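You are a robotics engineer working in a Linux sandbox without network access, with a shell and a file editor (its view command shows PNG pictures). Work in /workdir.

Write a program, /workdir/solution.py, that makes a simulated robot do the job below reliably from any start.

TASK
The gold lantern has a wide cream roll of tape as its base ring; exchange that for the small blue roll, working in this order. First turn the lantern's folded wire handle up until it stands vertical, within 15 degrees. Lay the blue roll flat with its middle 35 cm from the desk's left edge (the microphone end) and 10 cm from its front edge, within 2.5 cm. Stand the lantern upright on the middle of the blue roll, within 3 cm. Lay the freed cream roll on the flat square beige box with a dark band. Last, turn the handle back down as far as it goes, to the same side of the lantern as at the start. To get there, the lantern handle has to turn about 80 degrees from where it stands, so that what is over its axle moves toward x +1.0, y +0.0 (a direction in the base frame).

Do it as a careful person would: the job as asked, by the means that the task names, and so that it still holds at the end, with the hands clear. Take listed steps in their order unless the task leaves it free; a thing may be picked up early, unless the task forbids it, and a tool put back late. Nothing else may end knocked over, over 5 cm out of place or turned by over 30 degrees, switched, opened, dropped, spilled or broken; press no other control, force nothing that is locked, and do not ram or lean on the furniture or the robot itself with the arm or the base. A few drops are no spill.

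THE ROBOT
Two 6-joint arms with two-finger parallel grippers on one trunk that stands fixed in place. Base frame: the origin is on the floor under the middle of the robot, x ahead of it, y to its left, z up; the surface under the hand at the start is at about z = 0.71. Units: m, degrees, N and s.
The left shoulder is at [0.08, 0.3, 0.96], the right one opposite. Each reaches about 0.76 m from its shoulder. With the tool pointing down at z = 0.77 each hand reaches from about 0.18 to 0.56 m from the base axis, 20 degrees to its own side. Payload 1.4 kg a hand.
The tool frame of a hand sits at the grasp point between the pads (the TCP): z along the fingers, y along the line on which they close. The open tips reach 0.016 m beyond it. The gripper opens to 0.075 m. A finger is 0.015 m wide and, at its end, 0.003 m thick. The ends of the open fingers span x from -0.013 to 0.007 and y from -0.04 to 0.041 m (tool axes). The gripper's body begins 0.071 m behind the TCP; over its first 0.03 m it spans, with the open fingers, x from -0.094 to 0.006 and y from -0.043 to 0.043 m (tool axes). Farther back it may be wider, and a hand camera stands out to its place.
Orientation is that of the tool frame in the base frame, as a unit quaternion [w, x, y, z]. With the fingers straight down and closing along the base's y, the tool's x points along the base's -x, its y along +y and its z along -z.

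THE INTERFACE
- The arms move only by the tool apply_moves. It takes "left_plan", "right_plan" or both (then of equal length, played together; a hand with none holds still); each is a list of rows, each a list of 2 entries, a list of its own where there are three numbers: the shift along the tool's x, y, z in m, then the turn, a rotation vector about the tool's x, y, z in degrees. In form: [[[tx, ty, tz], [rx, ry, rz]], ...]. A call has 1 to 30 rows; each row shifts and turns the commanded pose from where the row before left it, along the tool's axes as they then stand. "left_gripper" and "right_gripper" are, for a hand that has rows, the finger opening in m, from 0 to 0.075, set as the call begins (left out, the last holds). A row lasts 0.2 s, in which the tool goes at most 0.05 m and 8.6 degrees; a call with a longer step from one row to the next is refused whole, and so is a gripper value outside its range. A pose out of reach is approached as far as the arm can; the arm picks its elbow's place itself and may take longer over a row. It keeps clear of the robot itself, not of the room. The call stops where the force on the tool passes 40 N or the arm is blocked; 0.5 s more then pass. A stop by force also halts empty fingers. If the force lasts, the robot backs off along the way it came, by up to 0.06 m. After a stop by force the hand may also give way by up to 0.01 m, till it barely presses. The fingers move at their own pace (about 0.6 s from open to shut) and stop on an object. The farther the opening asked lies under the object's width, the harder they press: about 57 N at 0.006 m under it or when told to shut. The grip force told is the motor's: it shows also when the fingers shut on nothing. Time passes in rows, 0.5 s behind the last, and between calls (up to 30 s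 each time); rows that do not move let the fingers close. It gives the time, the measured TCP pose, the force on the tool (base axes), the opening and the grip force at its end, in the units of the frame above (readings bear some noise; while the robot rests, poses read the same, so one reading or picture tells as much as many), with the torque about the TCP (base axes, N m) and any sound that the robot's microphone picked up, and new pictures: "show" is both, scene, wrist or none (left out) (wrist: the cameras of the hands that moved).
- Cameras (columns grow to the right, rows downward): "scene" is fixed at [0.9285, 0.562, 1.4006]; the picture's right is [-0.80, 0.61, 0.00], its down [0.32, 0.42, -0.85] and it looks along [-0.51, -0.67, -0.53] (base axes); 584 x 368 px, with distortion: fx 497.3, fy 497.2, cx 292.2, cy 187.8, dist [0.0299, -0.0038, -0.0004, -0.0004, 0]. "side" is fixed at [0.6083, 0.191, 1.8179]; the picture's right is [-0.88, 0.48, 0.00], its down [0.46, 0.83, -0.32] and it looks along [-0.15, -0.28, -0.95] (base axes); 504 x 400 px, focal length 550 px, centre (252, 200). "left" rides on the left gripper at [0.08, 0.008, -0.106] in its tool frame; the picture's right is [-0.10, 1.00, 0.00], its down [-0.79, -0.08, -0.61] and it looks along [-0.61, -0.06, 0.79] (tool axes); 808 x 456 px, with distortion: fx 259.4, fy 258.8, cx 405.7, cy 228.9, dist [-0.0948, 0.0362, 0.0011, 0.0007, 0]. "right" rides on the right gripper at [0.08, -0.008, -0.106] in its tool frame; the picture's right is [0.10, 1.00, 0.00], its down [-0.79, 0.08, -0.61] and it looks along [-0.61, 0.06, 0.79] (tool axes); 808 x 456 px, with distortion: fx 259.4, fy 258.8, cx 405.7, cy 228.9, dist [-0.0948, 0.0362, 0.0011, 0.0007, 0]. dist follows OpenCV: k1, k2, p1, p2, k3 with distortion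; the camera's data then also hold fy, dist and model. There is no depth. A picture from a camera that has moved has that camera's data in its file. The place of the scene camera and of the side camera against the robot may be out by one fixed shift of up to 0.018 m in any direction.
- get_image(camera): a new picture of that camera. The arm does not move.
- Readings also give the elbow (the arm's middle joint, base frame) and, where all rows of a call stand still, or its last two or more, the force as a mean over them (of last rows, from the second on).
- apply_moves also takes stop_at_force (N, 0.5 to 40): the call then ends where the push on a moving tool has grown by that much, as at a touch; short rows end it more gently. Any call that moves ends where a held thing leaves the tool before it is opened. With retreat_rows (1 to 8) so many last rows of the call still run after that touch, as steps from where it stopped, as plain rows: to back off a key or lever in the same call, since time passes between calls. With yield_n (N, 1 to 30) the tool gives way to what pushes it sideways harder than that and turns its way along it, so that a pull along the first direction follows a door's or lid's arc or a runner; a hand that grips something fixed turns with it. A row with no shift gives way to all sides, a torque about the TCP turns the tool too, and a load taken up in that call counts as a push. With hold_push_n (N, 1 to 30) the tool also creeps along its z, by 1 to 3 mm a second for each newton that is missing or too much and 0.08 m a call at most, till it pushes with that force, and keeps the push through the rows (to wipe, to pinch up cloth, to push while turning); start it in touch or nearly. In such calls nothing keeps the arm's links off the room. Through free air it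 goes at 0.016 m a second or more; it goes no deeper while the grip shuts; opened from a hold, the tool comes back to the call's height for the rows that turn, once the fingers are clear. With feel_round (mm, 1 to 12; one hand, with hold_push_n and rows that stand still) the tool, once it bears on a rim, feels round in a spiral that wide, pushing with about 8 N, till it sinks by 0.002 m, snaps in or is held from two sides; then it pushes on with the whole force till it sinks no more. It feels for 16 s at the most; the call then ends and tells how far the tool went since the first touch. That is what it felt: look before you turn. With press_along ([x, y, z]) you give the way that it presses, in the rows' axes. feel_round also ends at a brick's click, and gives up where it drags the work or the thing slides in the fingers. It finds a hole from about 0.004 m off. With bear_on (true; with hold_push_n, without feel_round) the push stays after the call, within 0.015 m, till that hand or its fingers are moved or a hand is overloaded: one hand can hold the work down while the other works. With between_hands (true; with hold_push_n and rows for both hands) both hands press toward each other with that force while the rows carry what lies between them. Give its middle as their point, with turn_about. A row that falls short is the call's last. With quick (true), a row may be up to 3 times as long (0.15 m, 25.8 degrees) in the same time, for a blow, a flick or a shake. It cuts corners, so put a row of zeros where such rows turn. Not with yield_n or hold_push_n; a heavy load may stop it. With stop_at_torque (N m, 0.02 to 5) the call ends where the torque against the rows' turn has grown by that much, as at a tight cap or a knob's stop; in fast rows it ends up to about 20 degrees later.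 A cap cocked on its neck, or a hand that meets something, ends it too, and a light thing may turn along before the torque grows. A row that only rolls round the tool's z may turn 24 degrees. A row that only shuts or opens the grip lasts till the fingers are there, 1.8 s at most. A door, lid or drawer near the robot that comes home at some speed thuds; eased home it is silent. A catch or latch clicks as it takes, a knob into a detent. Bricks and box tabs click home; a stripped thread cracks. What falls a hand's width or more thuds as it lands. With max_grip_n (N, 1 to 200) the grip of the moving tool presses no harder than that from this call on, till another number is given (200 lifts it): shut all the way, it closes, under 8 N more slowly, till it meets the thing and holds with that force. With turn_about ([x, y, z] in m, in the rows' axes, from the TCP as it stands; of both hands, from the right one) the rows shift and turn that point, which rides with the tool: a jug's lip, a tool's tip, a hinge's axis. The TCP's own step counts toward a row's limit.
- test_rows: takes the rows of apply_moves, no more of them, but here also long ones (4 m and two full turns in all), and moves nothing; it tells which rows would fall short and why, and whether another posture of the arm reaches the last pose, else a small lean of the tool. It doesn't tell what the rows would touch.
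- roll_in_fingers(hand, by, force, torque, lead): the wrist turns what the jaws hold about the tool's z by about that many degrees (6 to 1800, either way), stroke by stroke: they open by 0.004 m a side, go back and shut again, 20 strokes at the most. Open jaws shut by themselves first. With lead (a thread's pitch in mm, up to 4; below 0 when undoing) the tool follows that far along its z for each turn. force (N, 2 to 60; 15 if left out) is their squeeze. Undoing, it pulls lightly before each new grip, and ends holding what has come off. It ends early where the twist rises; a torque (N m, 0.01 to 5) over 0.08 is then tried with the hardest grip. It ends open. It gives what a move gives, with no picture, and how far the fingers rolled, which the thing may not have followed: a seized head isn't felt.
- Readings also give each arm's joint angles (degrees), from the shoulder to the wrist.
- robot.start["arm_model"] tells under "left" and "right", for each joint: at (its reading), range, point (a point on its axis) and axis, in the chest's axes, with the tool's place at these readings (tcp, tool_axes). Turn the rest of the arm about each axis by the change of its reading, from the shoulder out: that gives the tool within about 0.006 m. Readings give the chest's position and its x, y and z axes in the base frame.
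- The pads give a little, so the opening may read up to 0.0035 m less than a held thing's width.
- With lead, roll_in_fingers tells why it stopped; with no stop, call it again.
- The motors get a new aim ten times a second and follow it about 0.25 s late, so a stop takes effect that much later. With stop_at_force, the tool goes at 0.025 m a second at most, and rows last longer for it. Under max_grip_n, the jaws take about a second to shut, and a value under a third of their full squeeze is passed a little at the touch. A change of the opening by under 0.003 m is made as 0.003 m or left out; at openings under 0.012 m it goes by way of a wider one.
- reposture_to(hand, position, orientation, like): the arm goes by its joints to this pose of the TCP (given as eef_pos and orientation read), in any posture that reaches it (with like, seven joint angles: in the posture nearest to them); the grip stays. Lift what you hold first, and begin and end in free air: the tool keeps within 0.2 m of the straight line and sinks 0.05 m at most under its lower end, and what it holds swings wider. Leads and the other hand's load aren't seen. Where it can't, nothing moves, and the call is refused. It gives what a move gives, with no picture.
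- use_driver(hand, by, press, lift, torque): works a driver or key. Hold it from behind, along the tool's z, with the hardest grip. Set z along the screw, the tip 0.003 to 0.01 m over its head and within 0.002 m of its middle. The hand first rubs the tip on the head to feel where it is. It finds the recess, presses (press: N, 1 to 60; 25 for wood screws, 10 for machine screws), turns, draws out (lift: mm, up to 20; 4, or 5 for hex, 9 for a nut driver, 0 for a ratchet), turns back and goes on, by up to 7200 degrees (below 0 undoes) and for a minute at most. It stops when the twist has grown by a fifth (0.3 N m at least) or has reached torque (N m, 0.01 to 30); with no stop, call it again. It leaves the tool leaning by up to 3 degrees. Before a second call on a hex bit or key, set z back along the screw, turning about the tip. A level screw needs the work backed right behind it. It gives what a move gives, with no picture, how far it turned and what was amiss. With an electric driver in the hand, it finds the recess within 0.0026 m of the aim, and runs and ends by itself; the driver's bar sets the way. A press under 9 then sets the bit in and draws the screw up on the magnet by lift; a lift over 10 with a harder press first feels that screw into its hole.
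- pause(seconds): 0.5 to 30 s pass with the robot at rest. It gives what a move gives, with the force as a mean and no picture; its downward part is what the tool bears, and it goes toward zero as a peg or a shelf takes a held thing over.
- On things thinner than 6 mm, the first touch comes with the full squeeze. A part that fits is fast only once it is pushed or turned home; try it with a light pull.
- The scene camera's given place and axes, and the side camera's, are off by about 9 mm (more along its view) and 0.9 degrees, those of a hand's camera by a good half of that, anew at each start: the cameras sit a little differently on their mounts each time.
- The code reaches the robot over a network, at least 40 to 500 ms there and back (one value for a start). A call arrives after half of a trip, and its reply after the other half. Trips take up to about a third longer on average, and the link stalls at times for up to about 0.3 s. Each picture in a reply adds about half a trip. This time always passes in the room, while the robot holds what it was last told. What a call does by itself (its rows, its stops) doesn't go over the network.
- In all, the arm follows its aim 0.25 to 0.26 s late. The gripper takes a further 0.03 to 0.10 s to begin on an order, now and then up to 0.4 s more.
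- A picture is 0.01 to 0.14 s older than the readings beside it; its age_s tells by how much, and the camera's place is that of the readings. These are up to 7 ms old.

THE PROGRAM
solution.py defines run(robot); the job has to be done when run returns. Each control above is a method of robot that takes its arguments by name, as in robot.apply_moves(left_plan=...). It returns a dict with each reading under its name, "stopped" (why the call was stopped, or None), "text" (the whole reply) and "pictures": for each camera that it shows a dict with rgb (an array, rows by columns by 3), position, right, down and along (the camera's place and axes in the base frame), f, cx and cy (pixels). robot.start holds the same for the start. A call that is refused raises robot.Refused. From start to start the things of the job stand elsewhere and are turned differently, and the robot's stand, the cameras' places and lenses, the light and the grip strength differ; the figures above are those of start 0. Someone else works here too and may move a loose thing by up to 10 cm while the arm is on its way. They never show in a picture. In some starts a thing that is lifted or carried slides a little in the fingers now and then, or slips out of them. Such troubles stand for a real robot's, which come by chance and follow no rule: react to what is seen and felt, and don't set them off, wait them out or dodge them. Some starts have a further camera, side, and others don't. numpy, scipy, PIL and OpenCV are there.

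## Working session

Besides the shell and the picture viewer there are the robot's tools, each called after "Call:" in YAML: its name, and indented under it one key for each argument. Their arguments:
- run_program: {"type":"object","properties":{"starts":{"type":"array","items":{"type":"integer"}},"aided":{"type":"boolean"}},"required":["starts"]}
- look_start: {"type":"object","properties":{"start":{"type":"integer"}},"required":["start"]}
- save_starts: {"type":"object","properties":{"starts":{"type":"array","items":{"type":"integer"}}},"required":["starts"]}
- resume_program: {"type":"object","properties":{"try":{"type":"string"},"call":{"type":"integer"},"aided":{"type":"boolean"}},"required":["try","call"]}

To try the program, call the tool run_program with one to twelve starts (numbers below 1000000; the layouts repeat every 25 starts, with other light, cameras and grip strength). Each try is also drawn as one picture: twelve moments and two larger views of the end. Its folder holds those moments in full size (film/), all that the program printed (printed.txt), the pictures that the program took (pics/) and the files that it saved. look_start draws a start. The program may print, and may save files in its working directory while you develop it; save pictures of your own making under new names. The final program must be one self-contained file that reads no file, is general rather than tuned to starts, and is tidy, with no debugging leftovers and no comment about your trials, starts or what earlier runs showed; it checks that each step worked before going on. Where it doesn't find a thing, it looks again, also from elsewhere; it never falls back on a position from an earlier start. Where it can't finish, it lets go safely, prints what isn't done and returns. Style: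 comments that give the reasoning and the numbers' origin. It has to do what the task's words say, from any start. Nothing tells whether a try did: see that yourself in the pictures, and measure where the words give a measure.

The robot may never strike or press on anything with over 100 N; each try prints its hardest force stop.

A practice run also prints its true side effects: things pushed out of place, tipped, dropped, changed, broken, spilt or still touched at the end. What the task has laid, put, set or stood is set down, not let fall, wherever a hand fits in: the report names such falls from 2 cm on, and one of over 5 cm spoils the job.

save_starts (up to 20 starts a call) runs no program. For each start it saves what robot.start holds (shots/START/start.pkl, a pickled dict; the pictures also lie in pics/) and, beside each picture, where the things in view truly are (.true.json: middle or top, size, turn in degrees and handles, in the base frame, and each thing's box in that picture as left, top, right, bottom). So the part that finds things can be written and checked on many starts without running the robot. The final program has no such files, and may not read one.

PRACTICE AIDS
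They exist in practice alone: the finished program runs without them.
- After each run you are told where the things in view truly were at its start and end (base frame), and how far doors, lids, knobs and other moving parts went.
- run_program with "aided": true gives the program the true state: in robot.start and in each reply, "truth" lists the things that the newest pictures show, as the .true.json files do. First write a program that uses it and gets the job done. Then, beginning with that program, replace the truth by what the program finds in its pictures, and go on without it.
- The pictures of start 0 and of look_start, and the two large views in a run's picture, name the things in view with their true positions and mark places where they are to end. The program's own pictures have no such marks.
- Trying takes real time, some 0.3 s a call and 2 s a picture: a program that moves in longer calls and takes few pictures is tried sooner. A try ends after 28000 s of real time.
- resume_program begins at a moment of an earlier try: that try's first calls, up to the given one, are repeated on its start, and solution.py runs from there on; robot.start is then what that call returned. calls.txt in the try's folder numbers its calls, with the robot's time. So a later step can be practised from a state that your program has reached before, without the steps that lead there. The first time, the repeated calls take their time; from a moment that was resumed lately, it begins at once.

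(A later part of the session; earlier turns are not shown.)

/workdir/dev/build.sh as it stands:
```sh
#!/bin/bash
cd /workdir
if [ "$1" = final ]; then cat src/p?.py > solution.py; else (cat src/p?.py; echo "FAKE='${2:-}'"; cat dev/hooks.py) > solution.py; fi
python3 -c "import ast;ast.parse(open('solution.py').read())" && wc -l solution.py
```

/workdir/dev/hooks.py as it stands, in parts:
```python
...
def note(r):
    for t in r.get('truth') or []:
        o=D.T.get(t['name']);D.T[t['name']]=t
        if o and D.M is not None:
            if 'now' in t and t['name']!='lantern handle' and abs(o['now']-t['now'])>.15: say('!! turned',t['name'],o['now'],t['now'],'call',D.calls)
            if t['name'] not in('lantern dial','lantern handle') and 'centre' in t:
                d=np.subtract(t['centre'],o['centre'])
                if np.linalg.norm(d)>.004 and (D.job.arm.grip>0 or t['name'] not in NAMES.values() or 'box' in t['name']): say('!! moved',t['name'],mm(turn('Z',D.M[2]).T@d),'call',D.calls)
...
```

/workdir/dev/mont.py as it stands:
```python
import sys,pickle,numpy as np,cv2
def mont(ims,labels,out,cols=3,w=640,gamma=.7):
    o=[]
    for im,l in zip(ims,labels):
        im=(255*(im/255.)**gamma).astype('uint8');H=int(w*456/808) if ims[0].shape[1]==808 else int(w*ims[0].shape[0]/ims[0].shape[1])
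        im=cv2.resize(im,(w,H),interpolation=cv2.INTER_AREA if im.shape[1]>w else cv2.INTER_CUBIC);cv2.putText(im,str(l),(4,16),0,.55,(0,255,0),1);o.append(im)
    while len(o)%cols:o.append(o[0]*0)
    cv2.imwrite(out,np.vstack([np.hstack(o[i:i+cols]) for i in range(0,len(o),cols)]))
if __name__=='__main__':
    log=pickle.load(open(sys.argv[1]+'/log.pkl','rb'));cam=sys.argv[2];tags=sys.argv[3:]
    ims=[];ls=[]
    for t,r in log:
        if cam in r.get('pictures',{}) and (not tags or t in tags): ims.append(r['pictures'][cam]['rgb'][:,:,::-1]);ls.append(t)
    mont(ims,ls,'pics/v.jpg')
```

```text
truly, at the end (base frame, m): lantern handle middle [0.414, 0.003, 0.778], turned to 80.0 degrees (shut -80.0, open 80.0); insulating tape middle [0.492, 0.034, 0.719], turned 25.0 degrees; desk left side top [0.52, 0.07, 0.71], turned -90.0 degrees; table lantern middle [0.5, 0.035, 0.796], turned -70.0 degrees; masking tape middle [0.646, -0.339, 0.739], turned -91.0 degrees; sealed box of bass strings middle [0.643, -0.343, 0.72], turned -75.0 degrees; lantern dial middle [0.5, 0.035, 0.867], turned to 120.0 degrees (shut 0.0, open 180.0); microphone mute button middle [0.521, 0.191, 0.893], slid to -0.0 (shut 0.0, open 0.002); microphone arm middle [0.535, 0.296, 0.813], turned to 0.0 degrees (shut -50.0, open 15.0); microphone forearm middle [0.606, 0.29, 0.884], turned to -0.0 degrees (shut -40.0, open 60.0); microphone middle [0.514, 0.174, 0.86], turned to -0.0 degrees (shut -10.0, open 45.0); headset middle [0.6, 0.435, 0.801], turned -90.0 degrees; felt desk mat middle [0.563, -0.392, 0.711], turned -90.0 degrees
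truly, parts that move: lantern handle turns from -80 (shut) to 80 (open) degrees: 80 at the start, -0.7 to 80 on the way, 80 at the end; microphone arm turns from -50 (shut) to 15 (open) degrees: 0 at the start, 0 to 0 on the way, 0 at the end; microphone mute button slides from 0 (shut) to 2 (open) mm: -0 at the start, -0 to -0 on the way, -0 at the end; lantern dial turns from 0 (shut) to 180 (open) degrees: 120 at the start, 120 to 120 on the way, 120 at the end; microphone turns from -10 (shut) to 45 (open) degrees: -0 at the start, -0 to -0 on the way, -0 at the end; microphone forearm turns from -40 (shut) to 60 (open) degrees: -0 at the start, -0 to -0 on the way, -0 at the end; small monitor turns from 0 (shut) to 20 (open) degrees: -0 at the start, -0 to -0 on the way, -0 at the end; thumb ball turns from 0 (shut) to 360 (open) degrees: -0 at the start, -0 to -0 on the way, -0 at the end

start 222: the program ran to its end; ended at 238 s after 137 calls; force stops 0; side effects: none; picture: runs/023_start222/film.png
truly, at the start (base frame, m): lantern handle middle [0.408, -0.17, 0.787], turned to 80.0 degrees (shut -80.0, open 80.0); insulating tape middle [0.476, -0.363, 0.722], turned 168.0 degrees; desk left side top [0.52, 0.07, 0.71], turned -90.0 degrees; table lantern middle [0.5, -0.17, 0.805], turned -90.0 degrees; masking tape middle [0.5, -0.17, 0.725], turned -90.0 degrees; sealed box of bass strings middle [0.6, -0.413, 0.72], turned 17.0 degrees; microphone arm middle [0.535, 0.296, 0.813], turned to 0.0 degrees (shut -50.0, open 15.0); microphone mute button middle [0.521, 0.191, 0.893], slid to -0.0 (shut 0.0, open 0.002); lantern dial middle [0.5, -0.17, 0.876], turned to 120.0 degrees (shut 0.0, open 180.0); microphone middle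 [0.514, 0.174, 0.86], turned to -0.0 degrees (shut -10.0, open 45.0); microphone forearm middle [0.606, 0.29, 0.884], turned to -0.0 degrees (shut -40.0, open 60.0); felt desk mat middle [0.563, -0.392, 0.711], turned -90.0 degrees; headset middle [0.6, 0.435, 0.801], turned -90.0 degrees; palm pad middle [0.479, -0.64, 0.72]; small monitor middle [0.778, -0.368, 0.846], turned to -0.0 degrees (shut 0.0, open 20.0); thumb ball middle [0.597, -0.619, 0.74], turned to -0.0 degrees (shut 0.0, open 360.0)
truly, at the end (base frame, m): lantern handle middle [0.413, -0.003, 0.778], turned to 80.0 degrees (shut -80.0, open 80.0); insulating tape middle [0.494, 0.035, 0.719], turned -142.0 degrees; desk left side top [0.52, 0.07, 0.71], turned -90.0 degrees; table lantern middle [0.497, 0.034, 0.796], turned -67.0 degrees; masking tape middle [0.602, -0.41, 0.739], turned -92.0 degrees; sealed box of bass strings middle [0.6, -0.413, 0.72], turned 17.0 degrees; lantern dial middle [0.497, 0.034, 0.867], turned to 120.0 degrees (shut 0.0, open 180.0); microphone mute button middle [0.521, 0.191, 0.893], slid to -0.0 (shut 0.0, open 0.002); microphone arm middle [0.535, 0.296, 0.813], turned to 0.0 degrees (shut -50.0, open 15.0); microphone forearm middle [0.606, 0.29, 0.884], turned to -0.0 degrees (shut -40.0, open 60.0); microphone middle [0.514, 0.174, 0.86], turned to -0.0 degrees (shut -10.0, open 45.0); headset middle [0.6, 0.435, 0.801], turned -90.0 degrees; felt desk mat middle [0.563, -0.392, 0.711], turned -90.0 degrees
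truly, parts that move: lantern handle turns from -80 (shut) to 80 (open) degrees: 80 at the start, -0.5 to 80 on the way, 80 at the end; microphone arm turns from -50 (shut) to 15 (open) degrees: 0 at the start, 0 to 0 on the way, 0 at the end; microphone mute button slides from 0 (shut) to 2 (open) mm: -0 at the start, -0 to -0 on the way, -0 at the end; lantern dial turns from 0 (shut) to 180 (open) degrees: 120 at the start, 120 to 120 on the way, 120 at the end; microphone turns from -10 (shut) to 45 (open) degrees: -0 at the start, -0 to -0 on the way, -0 at the end; microphone forearm turns from -40 (shut) to 60 (open) degrees: -0 at the start, -0 to -0 on the way, -0 at the end; small monitor turns from 0 (shut) to 20 (open) degrees: -0 at the start, -0 to -0 on the way, -0 at the end; thumb ball turns from 0 (shut) to 360 (open) degrees: -0 at the start, -0 to -0 on the way, -0 at the end

start 223: the program ran to its end; ended at 229 s after 142 calls; force stops 0; side effects: none; picture: runs/023_start223/film.png
truly, at the start (base frame, m): lantern handle middle [0.358, -0.12, 0.787], turned to 80.0 degrees (shut -80.0, open 80.0); insulating tape middle [0.407, -0.316, 0.722], turned -161.0 degrees; desk left side top [0.47, 0.12, 0.71], turned -90.0 degrees; table lantern middle [0.45, -0.12, 0.805], turned -90.0 degrees; masking tape middle [0.45, -0.12, 0.725], turned -90.0 degrees; sealed box of bass strings middle [0.595, -0.221, 0.72], turned -157.0 degrees; microphone mute button middle [0.471, 0.241, 0.893], slid to -0.0 (shut 0.0, open 0.002); microphone middle [0.464, 0.224, 0.86], turned to -0.0 degrees (shut -10.0, open 45.0); microphone arm middle [0.485, 0.346, 0.813], turned to 0.0 degrees (shut -50.0, open 15.0); microphone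 forearm middle [0.556, 0.34, 0.884], turned to -0.0 degrees (shut -40.0, open 60.0); lantern dial middle [0.45, -0.12, 0.876], turned to 120.0 degrees (shut 0.0, open 180.0); felt desk mat middle [0.513, -0.342, 0.711], turned -90.0 degrees; headset middle [0.55, 0.485, 0.801], turned -90.0 degrees; palm pad middle [0.429, -0.59, 0.72]; small monitor middle [0.728, -0.318, 0.846], turned to -0.0 degrees (shut 0.0, open 20.0); thumb ball middle [0.547, -0.569, 0.74], turned to -0.0 degrees (shut 0.0, open 360.0)
truly, at the end (base frame, m): lantern handle middle [0.361, 0.053, 0.778], turned to 80.0 degrees (shut -80.0, open 80.0); insulating tape middle [0.443, 0.088, 0.719], turned -111.0 degrees; desk left side top [0.47, 0.12, 0.71], turned -90.0 degrees; table lantern middle [0.447, 0.084, 0.796], turned -70.0 degrees; masking tape middle [0.598, -0.217, 0.739], turned -89.0 degrees; sealed box of bass strings middle [0.595, -0.221, 0.72], turned -157.0 degrees; microphone mute button middle [0.471, 0.241, 0.893], slid to -0.0 (shut 0.0, open 0.002); microphone arm middle [0.485, 0.346, 0.813], turned to 0.1 degrees (shut -50.0, open 15.0); microphone forearm middle [0.556, 0.34, 0.884], turned to -0.1 degrees (shut -40.0, open 60.0); microphone middle [0.464, 0.224, 0.86], turned to -0.0 degrees (shut -10.0, open 45.0); lantern dial middle [0.447, 0.084, 0.867], turned to 120.0 degrees (shut 0.0, open 180.0); headset middle [0.55, 0.485, 0.801], turned -90.0 degrees; felt desk mat middle [0.513, -0.342, 0.711], turned -90.0 degrees; small monitor middle [0.728, -0.318, 0.846], turned to -0.0 degrees (shut 0.0, open 20.0)
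truly, parts that move: lantern handle turns from -80 (shut) to 80 (open) degrees: 80 at the start, -1.7 to 80 on the way, 80 at the end; microphone mute button slides from 0 (shut) to 2 (open) mm: -0 at the start, -0 to -0 on the way, -0 at the end; microphone turns from -10 (shut) to 45 (open) degrees: -0 at the start, -0 to -0 on the way, -0 at the end; microphone arm turns from -50 (shut) to 15 (open) degrees: 0 at the start, 0 to 0.1 on the way, 0.1 at the end; microphone forearm turns from -40 (shut) to 60 (open) degrees: -0 at the start, -0.1 to -0 on the way, -0.1 at the end; lantern dial turns from 0 (shut) to 180 (open) degrees: 120 at the start, 120 to 120 on the way, 120 at the end; small monitor turns from 0 (shut) to 20 (open) degrees: -0 at the start, -0 to -0 on the way, -0 at the end; thumb ball turns from 0 (shut) to 360 (open) degrees: -0 at the start, -0 to -0 on the way, -0 at the end

start 224: the program ran to its end; ended at 276 s after 142 calls; force stops 0; side effects: none; picture: runs/023_start224/film.png
truly, at the start (base frame, m): lantern handle middle [0.358, -0.17, 0.787], turned to 80.0 degrees (shut -80.0, open 80.0); insulating tape middle [0.473, -0.403, 0.722], turned -109.0 degrees; desk left side top [0.47, 0.07, 0.71], turned -90.0 degrees; table lantern middle [0.45, -0.17, 0.805], turned -90.0 degrees; masking tape middle [0.45, -0.17, 0.725], turned -90.0 degrees; sealed box of bass strings middle [0.595, -0.254, 0.72], turned 79.0 degrees; microphone arm middle [0.485, 0.296, 0.813], turned to 0.0 degrees (shut -50.0, open 15.0); microphone mute button middle [0.471, 0.191, 0.893], slid to -0.0 (shut 0.0, open 0.002); lantern dial middle [0.45, -0.17, 0.876], turned to 120.0 degrees (shut 0.0, open 180.0);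 microphone middle [0.464, 0.174, 0.86], turned to -0.0 degrees (shut -10.0, open 45.0); microphone forearm middle [0.556, 0.29, 0.884], turned to -0.0 degrees (shut -40.0, open 60.0); felt desk mat middle [0.513, -0.392, 0.711], turned -90.0 degrees; headset middle [0.55, 0.435, 0.801], turned -90.0 degrees; small monitor middle [0.728, -0.368, 0.846], turned to -0.0 degrees (shut 0.0, open 20.0); brown phone middle [0.707, -0.109, 0.828], turned 1.0 degrees; steel tumbler middle [0.661, 0.056, 0.796], turned -90.0 degrees
truly, at the end (base frame, m): lantern handle middle [0.354, -0.005, 0.778], turned to 80.0 degrees (shut -80.0, open 80.0); insulating tape middle [0.442, 0.033, 0.719], turned -46.0 degrees; desk left side top [0.47, 0.07, 0.71], turned -90.0 degrees; table lantern middle [0.44, 0.027, 0.796], turned -70.0 degrees; masking tape middle [0.601, -0.251, 0.739], turned -92.0 degrees; sealed box of bass strings middle [0.595, -0.254, 0.72], turned 79.0 degrees; lantern dial middle [0.44, 0.027, 0.867], turned to 120.0 degrees (shut 0.0, open 180.0); microphone arm middle [0.485, 0.296, 0.813], turned to 0.0 degrees (shut -50.0, open 15.0); microphone mute button middle [0.471, 0.191, 0.893], slid to -0.0 (shut 0.0, open 0.002); microphone forearm middle [0.556, 0.29, 0.884], turned to -0.0 degrees (shut -40.0, open 60.0); microphone middle [0.464, 0.174, 0.86], turned to -0.0 degrees (shut -10.0, open 45.0); headset middle [0.55, 0.435, 0.801], turned -90.0 degrees; felt desk mat middle [0.513, -0.392, 0.711], turned -90.0 degrees; brown phone middle [0.707, -0.109, 0.828], turned 1.0 degrees
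truly, parts that move: lantern handle turns from -80 (shut) to 80 (open) degrees: 80 at the start, -2.6 to 80 on the way, 80 at the end; microphone arm turns from -50 (shut) to 15 (open) degrees: 0 at the start, 0 to 0 on the way, 0 at the end; microphone mute button slides from 0 (shut) to 2 (open) mm: -0 at the start, -0 to -0 on the way, -0 at the end; lantern dial turns from 0 (shut) to 180 (open) degrees: 120 at the start, 120 to 120 on the way, 120 at the end; microphone turns from -10 (shut) to 45 (open) degrees: -0 at the start, -0 to -0 on the way, -0 at the end; microphone forearm turns from -40 (shut) to 60 (open) degrees: -0 at the start, -0 to -0 on the way, -0 at the end; small monitor turns from 0 (shut) to 20 (open) degrees: -0 at the start, -0 to -0 on the way, -0 at the end; thumb ball turns from 0 (shut) to 360 (open) degrees: -0 at the start, -0 to -0 on the way, -0 at the end

start 225: the program ran to its end; ended at 295 s after 136 calls; force stops 0; side effects: none; picture: runs/023_start225/film.png
truly, at the start (base frame, m): lantern handle middle [0.408, -0.12, 0.787], turned to 80.0 degrees (shut -80.0, open 80.0); insulating tape middle [0.493, -0.254, 0.722], turned 162.0 degrees; desk left side top [0.52, 0.12, 0.71], turned -90.0 degrees; table lantern middle [0.5, -0.12, 0.805], turned -90.0 degrees; masking tape middle [0.5, -0.12, 0.725], turned -90.0 degrees; sealed box of bass strings middle [0.643, -0.351, 0.72], turned -91.0 degrees; microphone mute button middle [0.521, 0.241, 0.893], slid to -0.0 (shut 0.0, open 0.002); microphone middle [0.514, 0.224, 0.86], turned to -0.0 degrees (shut -10.0, open 45.0); microphone arm middle [0.535, 0.346, 0.813], turned to 0.0 degrees (shut -50.0, open 15.0); lantern dial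 middle [0.5, -0.12, 0.876], turned to 120.0 degrees (shut 0.0, open 180.0); microphone forearm middle [0.606, 0.34, 0.884], turned to -0.0 degrees (shut -40.0, open 60.0); felt desk mat middle [0.563, -0.342, 0.711], turned -90.0 degrees; headset middle [0.6, 0.485, 0.801], turned -90.0 degrees; palm pad middle [0.479, -0.59, 0.72]; thumb ball middle [0.597, -0.569, 0.74], turned to -0.0 degrees (shut 0.0, open 360.0); steel tumbler middle [0.711, 0.106, 0.796], turned -90.0 degrees
truly, at the end (base frame, m): lantern handle middle [0.405, 0.05, 0.778], turned to 80.0 degrees (shut -80.0, open 80.0); insulating tape middle [0.493, 0.083, 0.719], turned -177.0 degrees; desk left side top [0.52, 0.12, 0.71], turned -90.0 degrees; table lantern middle [0.491, 0.082, 0.796], turned -70.0 degrees; masking tape middle [0.645, -0.347, 0.739], turned -92.0 degrees; sealed box of bass strings middle [0.643, -0.351, 0.72], turned -91.0 degrees; microphone mute button middle [0.521, 0.241, 0.893], slid to -0.0 (shut 0.0, open 0.002); microphone arm middle [0.535, 0.346, 0.813], turned to 0.0 degrees (shut -50.0, open 15.0); microphone middle [0.514, 0.224, 0.86], turned to -0.0 degrees (shut -10.0, open 45.0); microphone forearm middle [0.606, 0.34, 0.884], turned to -0.0 degrees (shut -40.0, open 60.0); lantern dial middle [0.491, 0.082, 0.867], turned to 120.0 degrees (shut 0.0, open 180.0); felt desk mat middle [0.563, -0.342, 0.711], turned -90.0 degrees; headset middle [0.6, 0.485, 0.801], turned -90.0 degrees
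truly, parts that move: lantern handle turns from -80 (shut) to 80 (open) degrees: 80 at the start, -0.5 to 80 on the way, 80 at the end; microphone mute button slides from 0 (shut) to 2 (open) mm: -0 at the start, -0 to -0 on the way, -0 at the end; microphone turns from -10 (shut) to 45 (open) degrees: -0 at the start, -0 to -0 on the way, -0 at the end; microphone arm turns from -50 (shut) to 15 (open) degrees: 0 at the start, 0 to 0 on the way, 0 at the end; lantern dial turns from 0 (shut) to 180 (open) degrees: 120 at the start, 120 to 120 on the way, 120 at the end; microphone forearm turns from -40 (shut) to 60 (open) degrees: -0 at the start, -0 to -0 on the way, -0 at the end; thumb ball turns from 0 (shut) to 360 (open) degrees: -0 at the start, -0 to -0 on the way, -0 at the end; small monitor turns from 0 (shut) to 20 (open) degrees: -0 at the start, -0 to -0 on the way, -0 at the end

start 226: the program ran to its end; ended at 248 s after 149 calls; force stops 0; side effects: none; picture: runs/023_start226/film.png
truly, at the start (base frame, m): lantern handle middle [0.408, -0.12, 0.787], turned to 80.0 degrees (shut -80.0, open 80.0); insulating tape middle [0.44, -0.368, 0.722], turned -141.0 degrees; desk left side top [0.52, 0.12, 0.71], turned -90.0 degrees; table lantern middle [0.5, -0.12, 0.805], turned -90.0 degrees; masking tape middle [0.5, -0.12, 0.725], turned -90.0 degrees; sealed box of bass strings middle [0.623, -0.358, 0.72], turned -128.0 degrees; microphone mute button middle [0.521, 0.241, 0.893], slid to -0.0 (shut 0.0, open 0.002); microphone middle [0.514, 0.224, 0.86], turned to -0.0 degrees (shut -10.0, open 45.0); microphone arm middle [0.535, 0.346, 0.813], turned to 0.0 degrees (shut -50.0, open 15.0); lantern dial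 middle [0.5, -0.12, 0.876], turned to 120.0 degrees (shut 0.0, open 180.0); microphone forearm middle [0.606, 0.34, 0.884], turned to -0.0 degrees (shut -40.0, open 60.0); felt desk mat middle [0.563, -0.342, 0.711], turned -90.0 degrees; headset middle [0.6, 0.485, 0.801], turned -90.0 degrees; palm pad middle [0.479, -0.59, 0.72]; thumb ball middle [0.597, -0.569, 0.74], turned to -0.0 degrees (shut 0.0, open 360.0); steel tumbler middle [0.711, 0.106, 0.796], turned -90.0 degrees
truly, at the end (base frame, m): lantern handle middle [0.401, 0.058, 0.778], turned to 80.0 degrees (shut -80.0, open 80.0); insulating tape middle [0.493, 0.086, 0.719], turned -89.0 degrees; desk left side top [0.52, 0.12, 0.71], turned -90.0 degrees; table lantern middle [0.487, 0.088, 0.796], turned -71.0 degrees; masking tape middle [0.624, -0.356, 0.739], turned -92.0 degrees; sealed box of bass strings middle [0.623, -0.358, 0.72], turned -128.0 degrees; microphone mute button middle [0.521, 0.241, 0.893], slid to -0.0 (shut 0.0, open 0.002); microphone arm middle [0.535, 0.346, 0.813], turned to 0.0 degrees (shut -50.0, open 15.0); microphone middle [0.514, 0.224, 0.86], turned to -0.0 degrees (shut -10.0, open 45.0); microphone forearm middle [0.606, 0.34, 0.884], turned to -0.0 degrees (shut -40.0, open 60.0); lantern dial middle [0.487, 0.088, 0.867], turned to 120.0 degrees (shut 0.0, open 180.0); felt desk mat middle [0.563, -0.342, 0.711], turned -90.0 degrees; headset middle [0.6, 0.485, 0.801], turned -90.0 degrees
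truly, parts that move: lantern handle turns from -80 (shut) to 80 (open) degrees: 80 at the start, 1.6 to 80 on the way, 80 at the end; microphone mute button slides from 0 (shut) to 2 (open) mm: -0 at the start, -0 to -0 on the way, -0 at the end; microphone turns from -10 (shut) to 45 (open) degrees: -0 at the start, -0 to -0 on the way, -0 at the end; microphone arm turns from -50 (shut) to 15 (open) degrees: 0 at the start, 0 to 0 on the way, 0 at the end; lantern dial turns from 0 (shut) to 180 (open) degrees: 120 at the start, 120 to 120 on the way, 120 at the end; microphone forearm turns from -40 (shut) to 60 (open) degrees: -0 at the start, -0 to -0 on the way, -0 at the end; thumb ball turns from 0 (shut) to 360 (open) degrees: -0 at the start, -0 to -0 on the way, -0 at the end; small monitor turns from 0 (shut) to 20 (open) degrees: -0 at the start, -0 to -0 on the way, -0 at the end

start 227: the program ran to its end; ended at 273 s after 137 calls; force stops 0; side effects: none; picture: runs/023_start227/film.png
truly, at the start (base frame, m): lantern handle middle [0.358, -0.12, 0.787], turned to 80.0 degrees (shut -80.0, open 80.0); insulating tape middle [0.41, -0.317, 0.722], turned -1.0 degrees; desk left side top [0.47, 0.12, 0.71], turned -90.0 degrees; table lantern middle [0.45, -0.12, 0.805], turned -90.0 degrees; masking tape middle [0.45, -0.12, 0.725], turned -90.0 degrees; sealed box of bass strings middle [0.558, -0.311, 0.72], turned 11.0 degrees; microphone mute button middle [0.471, 0.241, 0.893], slid to -0.0 (shut 0.0, open 0.002); microphone middle [0.464, 0.224, 0.86], turned to -0.0 degrees (shut -10.0, open 45.0); microphone arm middle [0.485, 0.346, 0.813], turned to 0.0 degrees (shut -50.0, open 15.0); microphone forearm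 middle [0.556, 0.34, 0.884], turned to -0.0 degrees (shut -40.0, open 60.0); lantern dial middle [0.45, -0.12, 0.876], turned to 120.0 degrees (shut 0.0, open 180.0); felt desk mat middle [0.513, -0.342, 0.711], turned -90.0 degrees; headset middle [0.55, 0.485, 0.801], turned -90.0 degrees; small monitor middle [0.728, -0.318, 0.846], turned to -0.0 degrees (shut 0.0, open 20.0); palm pad middle [0.429, -0.59, 0.72]; thumb ball middle [0.547, -0.569, 0.74], turned to -0.0 degrees (shut 0.0, open 360.0)
truly, at the end (base frame, m): lantern handle middle [0.357, 0.057, 0.778], turned to 80.0 degrees (shut -80.0, open 80.0); insulating tape middle [0.445, 0.087, 0.719], turned 49.0 degrees; desk left side top [0.47, 0.12, 0.71], turned -90.0 degrees; table lantern middle [0.444, 0.086, 0.796], turned -72.0 degrees; masking tape middle [0.559, -0.308, 0.739], turned -91.0 degrees; sealed box of bass strings middle [0.558, -0.311, 0.72], turned 11.0 degrees; microphone mute button middle [0.471, 0.241, 0.893], slid to -0.0 (shut 0.0, open 0.002); microphone arm middle [0.485, 0.346, 0.813], turned to 0.0 degrees (shut -50.0, open 15.0); microphone forearm middle [0.556, 0.34, 0.884], turned to -0.0 degrees (shut -40.0, open 60.0); microphone middle [0.464, 0.224, 0.86], turned to -0.0 degrees (shut -10.0, open 45.0); lantern dial middle [0.444, 0.086, 0.867], turned to 120.0 degrees (shut 0.0, open 180.0); headset middle [0.55, 0.485, 0.801], turned -90.0 degrees; felt desk mat middle [0.513, -0.342, 0.711], turned -90.0 degrees; small monitor middle [0.728, -0.318, 0.846], turned to -0.0 degrees (shut 0.0, open 20.0)
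truly, parts that move: lantern handle turns from -80 (shut) to 80 (open) degrees: 80 at the start, 0.3 to 80 on the way, 80 at the end; microphone mute button slides from 0 (shut) to 2 (open) mm: -0 at the start, -0 to -0 on the way, -0 at the end; microphone turns from -10 (shut) to 45 (open) degrees: -0 at the start, -0 to -0 on the way, -0 at the end; microphone arm turns from -50 (shut) to 15 (open) degrees: 0 at the start, 0 to 0 on the way, 0 at the end; microphone forearm turns from -40 (shut) to 60 (open) degrees: -0 at the start, -0 to -0 on the way, -0 at the end; lantern dial turns from 0 (shut) to 180 (open) degrees: 120 at the start, 120 to 120 on the way, 120 at the end; small monitor turns from 0 (shut) to 20 (open) degrees: -0 at the start, -0 to -0 on the way, -0 at the end; thumb ball turns from 0 (shut) to 360 (open) degrees: -0 at the start, -0 to -0 on the way, -0 at the end

start 228: the program ran to its end; ended at 270 s after 147 calls; force stops 0; side effects: none; picture: runs/023_start228/film.png
truly, at the start (base frame, m): lantern handle middle [0.308, -0.12, 0.787], turned to 80.0 degrees (shut -80.0, open 80.0); insulating tape middle [0.351, -0.288, 0.722], turned -93.0 degrees; desk left side top [0.42, 0.12, 0.71], turned -90.0 degrees; table lantern middle [0.4, -0.12, 0.805], turned -90.0 degrees; masking tape middle [0.4, -0.12, 0.725], turned -90.0 degrees; sealed box of bass strings middle [0.458, -0.278, 0.72], turned -93.0 degrees; microphone mute button middle [0.421, 0.241, 0.893], slid to -0.0 (shut 0.0, open 0.002); microphone middle [0.414, 0.224, 0.86], turned to -0.0 degrees (shut -10.0, open 45.0); microphone arm middle [0.435, 0.346, 0.813], turned to 0.0 degrees (shut -50.0, open 15.0); lantern dial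 middle [0.4, -0.12, 0.876], turned to 120.0 degrees (shut 0.0, open 180.0); felt desk mat middle [0.463, -0.342, 0.711], turned -90.0 degrees; microphone forearm middle [0.506, 0.34, 0.884], turned to -0.0 degrees (shut -40.0, open 60.0); small monitor middle [0.678, -0.318, 0.846], turned to -0.0 degrees (shut 0.0, open 20.0); headset middle [0.5, 0.485, 0.801], turned -90.0 degrees; thumb ball middle [0.497, -0.569, 0.74], turned to -0.0 degrees (shut 0.0, open 360.0); small monitor stand middle [0.7, -0.318, 0.756], turned -90.0 degrees
truly, at the end (base frame, m): lantern handle middle [0.31, 0.054, 0.778], turned to 80.0 degrees (shut -80.0, open 80.0); insulating tape middle [0.392, 0.087, 0.719], turned -47.0 degrees; desk left side top [0.42, 0.12, 0.71], turned -90.0 degrees; table lantern middle [0.396, 0.088, 0.796], turned -69.0 degrees; masking tape middle [0.459, -0.275, 0.739], turned -91.0 degrees; sealed box of bass strings middle [0.459, -0.278, 0.72], turned -93.0 degrees; microphone mute button middle [0.421, 0.241, 0.893], slid to -0.0 (shut 0.0, open 0.002); microphone forearm middle [0.506, 0.34, 0.884], turned to -0.0 degrees (shut -40.0, open 60.0); microphone arm middle [0.435, 0.346, 0.813], turned to 0.0 degrees (shut -50.0, open 15.0); microphone middle [0.414, 0.224, 0.86], turned to -0.1 degrees (shut -10.0, open 45.0); headset middle [0.5, 0.485, 0.801], turned -90.0 degrees; lantern dial middle [0.396, 0.088, 0.867], turned to 120.0 degrees (shut 0.0, open 180.0); felt desk mat middle [0.463, -0.342, 0.711], turned -90.0 degrees; small monitor middle [0.678, -0.318, 0.846], turned to -0.0 degrees (shut 0.0, open 20.0); brown phone middle [0.657, -0.059, 0.828], turned 1.0 degrees
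truly, parts that move: lantern handle turns from -80 (shut) to 80 (open) degrees: 80 at the start, 0 to 80 on the way, 80 at the end; microphone mute button slides from 0 (shut) to 2 (open) mm: -0 at the start, -0 to -0 on the way, -0 at the end; microphone turns from -10 (shut) to 45 (open) degrees: -0 at the start, -0.1 to -0 on the way, -0.1 at the end; microphone arm turns from -50 (shut) to 15 (open) degrees: 0 at the start, 0 to 0 on the way, 0 at the end; lantern dial turns from 0 (shut) to 180 (open) degrees: 120 at the start, 120 to 120 on the way, 120 at the end; microphone forearm turns from -40 (shut) to 60 (open) degrees: -0 at the start, -0 to -0 on the way, -0 at the end; small monitor turns from 0 (shut) to 20 (open) degrees: -0 at the start, -0 to -0 on the way, -0 at the end; thumb ball turns from 0 (shut) to 360 (open) degrees: -0 at the start, -0 to -0 on the way, -0 at the end

start 229: the program ran to its end; ended at 284 s after 133 calls; force stops 0; side effects: none; picture: runs/023_start229/film.png
truly, at the start (base frame, m): lantern handle middle [0.408, -0.12, 0.787], turned to 80.0 degrees (shut -80.0, open 80.0); insulating tape middle [0.47, -0.245, 0.722], turned 176.0 degrees; desk left side top [0.52, 0.12, 0.71], turned -90.0 degrees; table lantern middle [0.5, -0.12, 0.805], turned -90.0 degrees; masking tape middle [0.5, -0.12, 0.725], turned -90.0 degrees; sealed box of bass strings middle [0.634, -0.384, 0.72], turned 129.0 degrees; microphone mute button middle [0.521, 0.241, 0.893], slid to -0.0 (shut 0.0, open 0.002); microphone middle [0.514, 0.224, 0.86], turned to -0.0 degrees (shut -10.0, open 45.0); microphone arm middle [0.535, 0.346, 0.813], turned to 0.0 degrees (shut -50.0, open 15.0); lantern dial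 middle [0.5, -0.12, 0.876], turned to 120.0 degrees (shut 0.0, open 180.0); microphone forearm middle [0.606, 0.34, 0.884], turned to -0.0 degrees (shut -40.0, open 60.0); felt desk mat middle [0.563, -0.342, 0.711], turned -90.0 degrees; headset middle [0.6, 0.485, 0.801], turned -90.0 degrees; palm pad middle [0.479, -0.59, 0.72]; thumb ball middle [0.597, -0.569, 0.74], turned to -0.0 degrees (shut 0.0, open 360.0); steel tumbler middle [0.711, 0.106, 0.796], turned -90.0 degrees
truly, at the end (base frame, m): lantern handle middle [0.404, 0.049, 0.778], turned to 80.0 degrees (shut -80.0, open 80.0); insulating tape middle [0.493, 0.085, 0.719], turned -151.0 degrees; desk left side top [0.52, 0.12, 0.71], turned -90.0 degrees; table lantern middle [0.489, 0.081, 0.796], turned -70.0 degrees; masking tape middle [0.637, -0.382, 0.739], turned -92.0 degrees; sealed box of bass strings middle [0.634, -0.384, 0.72], turned 129.0 degrees; microphone mute button middle [0.521, 0.241, 0.893], slid to -0.0 (shut 0.0, open 0.002); microphone arm middle [0.535, 0.346, 0.813], turned to 0.0 degrees (shut -50.0, open 15.0); microphone middle [0.514, 0.224, 0.86], turned to -0.0 degrees (shut -10.0, open 45.0); microphone forearm middle [0.606, 0.34, 0.884], turned to -0.0 degrees (shut -40.0, open 60.0); lantern dial middle [0.489, 0.081, 0.867], turned to 120.0 degrees (shut 0.0, open 180.0); felt desk mat middle [0.563, -0.342, 0.711], turned -90.0 degrees; headset middle [0.6, 0.485, 0.801], turned -90.0 degrees
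truly, parts that move: lantern handle turns from -80 (shut) to 80 (open) degrees: 80 at the start, -1 to 80 on the way, 80 at the end; microphone mute button slides from 0 (shut) to 2 (open) mm: -0 at the start, -0 to -0 on the way, -0 at the end; microphone turns from -10 (shut) to 45 (open) degrees: -0 at the start, -0 to -0 on the way, -0 at the end; microphone arm turns from -50 (shut) to 15 (open) degrees: 0 at the start, 0 to 0 on the way, 0 at the end; lantern dial turns from 0 (shut) to 180 (open) degrees: 120 at the start, 120 to 120 on the way, 120 at the end; microphone forearm turns from -40 (shut) to 60 (open) degrees: -0 at the start, -0 to -0 on the way, -0 at the end; thumb ball turns from 0 (shut) to 360 (open) degrees: -0 at the start, -0 to -0 on the way, -0 at the end; small monitor turns from 0 (shut) to 20 (open) degrees: -0 at the start, -0 to -0 on the way, -0 at the end
```

```bash
cd /workdir && sed -i "s/abs(o\['now'\]-t\['now'\])>.15/abs(o['now']-t['now'])>.04/" dev/hooks.py && dev/build.sh 0 && cat dev/H.py | head -80; ls runs/023_start223 runs/023_start223/film; cat runs/023_start223/printed.txt | head
```

```text
1448 solution.py
import sys,os,time,pickle,glob;sys.path.insert(0,'/workdir');sys.path.insert(0,'/workdir/dev');os.chdir('/workdir')
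exec(compile(''.join(open(f).read() for f in sorted(glob.glob('src/p?.py'))),'sol','exec'))
from mont import mont
np.set_printoptions(precision=3,suppress=True,linewidth=190)
def mat_of(T):
    L=T['table lantern'];yaw=L['yaw']+90
    return np.r_[(np.r_[L['centre'][:2],0]-turn('Z',yaw)@[.108,-.128,0])[:2],yaw]
def tomat(M,p): return turn('Z',M[2]).T@(np.array(p)-[M[0],M[1],.71])
class Fake:
    def __init__(s,start): s.start=start
    def get_image(s,camera): return s.now
def oldlog(run,h):
    log=pickle.load(open(f'runs/{run}/log.pkl','rb'));s=log[0][1];T={t['name']:t for t in s['truth']};M=mat_of(T)
    f=Fake(s);a=Arm(f,h);a.assume_mat(M+[.01,-.01,1])
    for tag,r in log[1:]:
        T.update({t['name']:t for t in r.get('truth') or []})
        if h in r.get('pictures',{}) and h+'_eef_pos' in r:
            f.apply_moves=lambda **k:r;a.send([]);f.now=r
            yield tag,a,r['pictures'][h],M,T
def canvas(data,k=1,g=.7):
    return cv2.resize((255*(data['rgb'][:,:,::-1]/255.)**g).astype('uint8'),None,fx=k,fy=k,interpolation=cv2.INTER_CUBIC)
def dots(im,U,q=None,k=1,col=None):
    for i,u in enumerate(U):
        if abs(u).max()<2000: cv2.circle(im,tuple(((u.mean(0)+.5)*k*16-8).astype(int)),16,col or ((0,255,0) if q is None or q[i]>.3 else (0,0,255)),-1,cv2.LINE_AA,4)
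    return im
def ortho(pic,data,area,z,cell):
    xs=np.arange(area[1],area[0],-cell);ys=np.arange(area[3],area[2],-cell)
    u=pic.pixels(vector(xs[:,None],ys,z)).astype('f4')
    return cv2.remap(canvas(data),u[...,0],u[...,1],cv2.INTER_CUBIC)
def newlog(run):
    L=pickle.load(open(glob.glob(f'runs/{run}*/log.pkl')[0] if not os.path.exists(f'runs/{run}') else f'runs/{run}/log.pkl','rb'))
    for p in L['pics']: p['data']['rgb']=cv2.imdecode(p['data']['rgb'],1)
    return L
def restore(L,i):
    p=L['pics'][i];f=Fake(L['start']);j=Job(f);a=j.arm=getattr(j,p['arm'])
    a.joints,a.gap,a.errors,a.doubt,a.fingers=p['joints'],p['gap'],p['errors'].copy(),p['doubt'].copy(),p['fingers'];f.now={'pictures':{p['arm']:p['data']}}
    j.places=dict(p['places']);j.handle=p['handle'];j.left_edge=.425
    return j,a,p
def true_lantern(L,p):
    T=p['T'];M=L['M'];t=T['table lantern'];return pose(tomat(M,t['centre'])-[0,0,.067],turn('Z',t['yaw']+90-M[2])),T['lantern handle']['now']
runs/023_start223:
calls.txt
film
film.png
pics
printed.txt
solution.py

runs/023_start223/film:
00_0s.png
01_28s.png
02_40s.png
03_60s.png
04_80s.png
05_93s.png
06_112s.png
07_126s.png
08_150s.png
09_176s.png
10_196s.png
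11_229s.png
```

View /workdir/runs/023_start223/film.png

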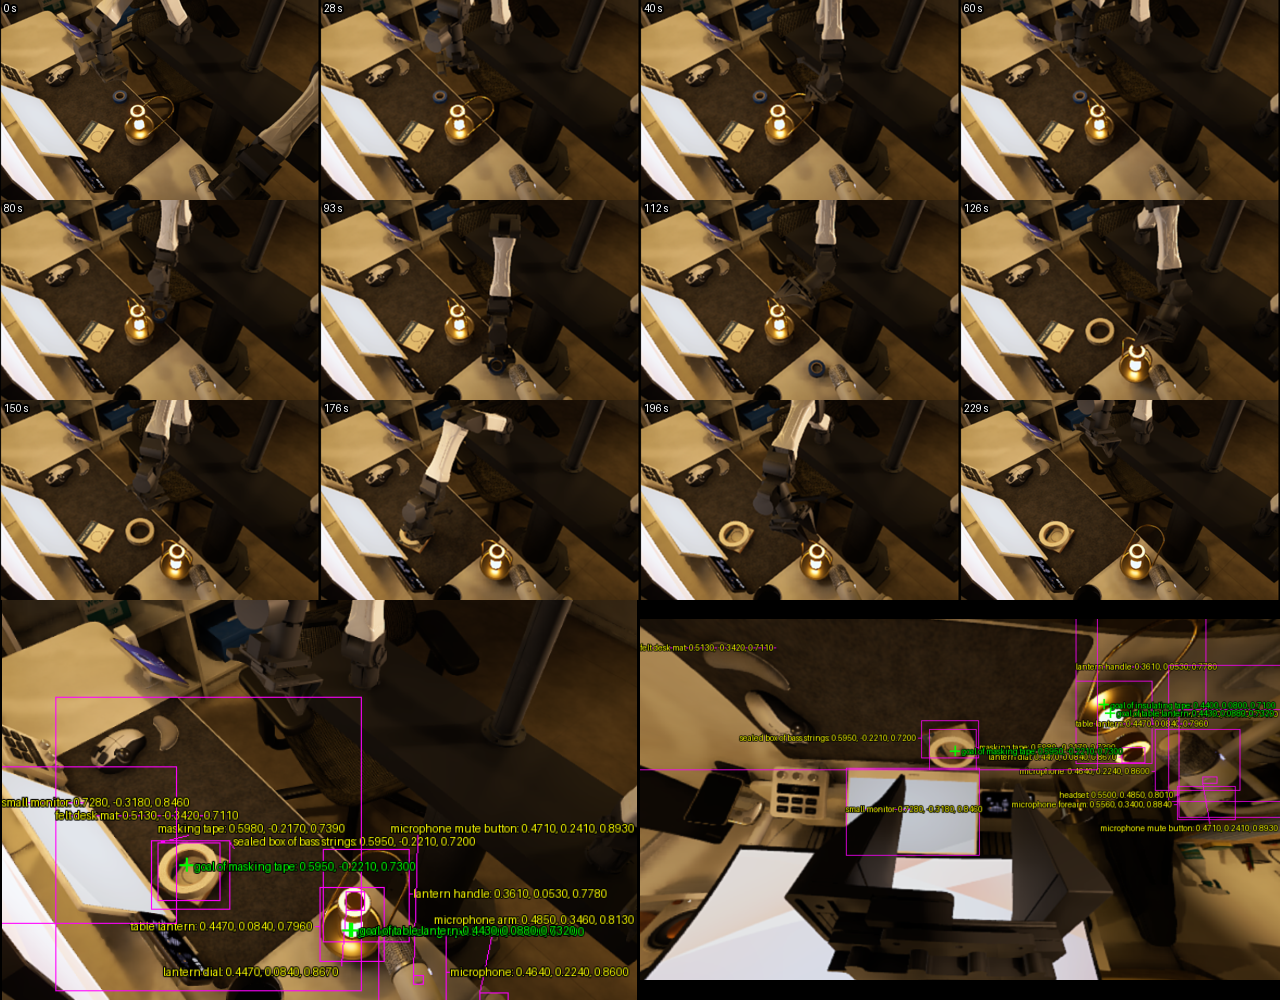

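Call:
run_program:
  starts: [223,228]
  aided: true

```text
start 223: the program ran to its end; ended at 225 s after 137 calls; force stops 0; side effects: none; picture: runs/024_start223/film.png
truly, at the start (base frame, m): lantern handle middle [0.358, -0.12, 0.787], turned to 80.0 degrees (shut -80.0, open 80.0); insulating tape middle [0.407, -0.316, 0.722], turned -161.0 degrees; desk left side top [0.47, 0.12, 0.71], turned -90.0 degrees; table lantern middle [0.45, -0.12, 0.805], turned -90.0 degrees; masking tape middle [0.45, -0.12, 0.725], turned -90.0 degrees; sealed box of bass strings middle [0.595, -0.221, 0.72], turned -157.0 degrees; microphone mute button middle [0.471, 0.241, 0.893], slid to -0.0 (shut 0.0, open 0.002); microphone middle [0.464, 0.224, 0.86], turned to -0.0 degrees (shut -10.0, open 45.0); microphone arm middle [0.485, 0.346, 0.813], turned to 0.0 degrees (shut -50.0, open 15.0); microphone forearm middle [0.556, 0.34, 0.884], turned to -0.0 degrees (shut -40.0, open 60.0); lantern dial middle [0.45, -0.12, 0.876], turned to 120.0 degrees (shut 0.0, open 180.0); felt desk mat middle [0.513, -0.342, 0.711], turned -90.0 degrees; headset middle [0.55, 0.485, 0.801], turned -90.0 degrees; palm pad middle [0.429, -0.59, 0.72]; small monitor middle [0.728, -0.318, 0.846], turned to -0.0 degrees (shut 0.0, open 20.0); thumb ball middle [0.547, -0.569, 0.74], turned to -0.0 degrees (shut 0.0, open 360.0)
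truly, at the end (base frame, m): lantern handle middle [0.351, 0.054, 0.778], turned to 80.0 degrees (shut -80.0, open 80.0); insulating tape middle [0.442, 0.088, 0.719], turned -110.0 degrees; desk left side top [0.47, 0.12, 0.71], turned -90.0 degrees; table lantern middle [0.437, 0.085, 0.796], turned -70.0 degrees; masking tape middle [0.597, -0.22, 0.739], turned -91.0 degrees; sealed box of bass strings middle [0.595, -0.221, 0.72], turned -157.0 degrees; microphone mute button middle [0.471, 0.241, 0.893], slid to -0.0 (shut 0.0, open 0.002); microphone arm middle [0.485, 0.346, 0.813], turned to 0.0 degrees (shut -50.0, open 15.0); microphone forearm middle [0.556, 0.34, 0.884], turned to -0.0 degrees (shut -40.0, open 60.0); microphone middle [0.464, 0.224, 0.86], turned to -0.0 degrees (shut -10.0, open 45.0); lantern dial middle [0.437, 0.085, 0.867], turned to 120.0 degrees (shut 0.0, open 180.0); headset middle [0.55, 0.485, 0.801], turned -90.0 degrees; felt desk mat middle [0.513, -0.342, 0.711], turned -90.0 degrees; small monitor middle [0.728, -0.318, 0.846], turned to -0.0 degrees (shut 0.0, open 20.0)
truly, parts that move: lantern handle turns from -80 (shut) to 80 (open) degrees: 80 at the start, 0.3 to 80 on the way, 80 at the end; microphone mute button slides from 0 (shut) to 2 (open) mm: -0 at the start, -0 to -0 on the way, -0 at the end; microphone turns from -10 (shut) to 45 (open) degrees: -0 at the start, -0 to -0 on the way, -0 at the end; microphone arm turns from -50 (shut) to 15 (open) degrees: 0 at the start, 0 to 0 on the way, 0 at the end; microphone forearm turns from -40 (shut) to 60 (open) degrees: -0 at the start, -0 to -0 on the way, -0 at the end; lantern dial turns from 0 (shut) to 180 (open) degrees: 120 at the start, 120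 to 120 on the way, 120 at the end; small monitor turns from 0 (shut) to 20 (open) degrees: -0 at the start, -0 to -0 on the way, -0 at the end; thumb ball turns from 0 (shut) to 360 (open) degrees: -0 at the start, -0 to -0 on the way, -0 at the end

start 228: the program ran to its end; ended at 261 s after 143 calls; force stops 0; side effects: none; picture: runs/024_start228/film.png
truly, at the start (base frame, m): lantern handle middle [0.308, -0.12, 0.787], turned to 80.0 degrees (shut -80.0, open 80.0); insulating tape middle [0.351, -0.288, 0.722], turned -93.0 degrees; desk left side top [0.42, 0.12, 0.71], turned -90.0 degrees; table lantern middle [0.4, -0.12, 0.805], turned -90.0 degrees; masking tape middle [0.4, -0.12, 0.725], turned -90.0 degrees; sealed box of bass strings middle [0.458, -0.278, 0.72], turned -93.0 degrees; microphone mute button middle [0.421, 0.241, 0.893], slid to -0.0 (shut 0.0, open 0.002); microphone middle [0.414, 0.224, 0.86], turned to -0.0 degrees (shut -10.0, open 45.0); microphone arm middle [0.435, 0.346, 0.813], turned to 0.0 degrees (shut -50.0, open 15.0); lantern dial middle [0.4, -0.12, 0.876], turned to 120.0 degrees (shut 0.0, open 180.0); felt desk mat middle [0.463, -0.342, 0.711], turned -90.0 degrees; microphone forearm middle [0.506, 0.34, 0.884], turned to -0.0 degrees (shut -40.0, open 60.0); small monitor middle [0.678, -0.318, 0.846], turned to -0.0 degrees (shut 0.0, open 20.0); headset middle [0.5, 0.485, 0.801], turned -90.0 degrees; thumb ball middle [0.497, -0.569, 0.74], turned to -0.0 degrees (shut 0.0, open 360.0); small monitor stand middle [0.7, -0.318, 0.756], turned -90.0 degrees
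truly, at the end (base frame, m): lantern handle middle [0.305, 0.05, 0.778], turned to 80.0 degrees (shut -80.0, open 80.0); insulating tape middle [0.394, 0.084, 0.719], turned -40.0 degrees; desk left side top [0.42, 0.12, 0.71], turned -90.0 degrees; table lantern middle [0.39, 0.082, 0.796], turned -69.0 degrees; masking tape middle [0.461, -0.273, 0.739], turned -89.0 degrees; sealed box of bass strings middle [0.458, -0.278, 0.72], turned -93.0 degrees; microphone mute button middle [0.421, 0.241, 0.893], slid to -0.0 (shut 0.0, open 0.002); microphone forearm middle [0.506, 0.34, 0.884], turned to -0.0 degrees (shut -40.0, open 60.0); microphone arm middle [0.435, 0.346, 0.813], turned to 0.0 degrees (shut -50.0, open 15.0); microphone middle [0.414, 0.224, 0.86], turned to -0.0 degrees (shut -10.0, open 45.0); headset middle [0.5, 0.485, 0.801], turned -90.0 degrees; lantern dial middle [0.39, 0.082, 0.867], turned to 120.0 degrees (shut 0.0, open 180.0); felt desk mat middle [0.463, -0.342, 0.711], turned -90.0 degrees; small monitor middle [0.678, -0.318, 0.846], turned to -0.0 degrees (shut 0.0, open 20.0); brown phone middle [0.657, -0.059, 0.828], turned 1.0 degrees
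truly, parts that move: lantern handle turns from -80 (shut) to 80 (open) degrees: 80 at the start, -0.1 to 80 on the way, 80 at the end; microphone mute button slides from 0 (shut) to 2 (open) mm: -0 at the start, -0 to -0 on the way, -0 at the end; microphone turns from -10 (shut) to 45 (open) degrees: -0 at the start, -0 to -0 on the way, -0 at the end; microphone arm turns from -50 (shut) to 15 (open) degrees: 0 at the start, 0 to 0 on the way, 0 at the end; lantern dial turns from 0 (shut) to 180 (open) degrees: 120 at the start, 120 to 120 on the way, 120 at the end; microphone forearm turns from -40 (shut) to 60 (open) degrees: -0 at the start, -0 to -0 on the way, -0 at the end; small monitor turns from 0 (shut) to 20 (open) degrees: -0 at the start, -0 to -0 on the way, -0 at the end; thumb ball turns from 0 (shut) to 360 (open) degrees: -0 at the start, -0 to -0 on the way, -0 at the end
```

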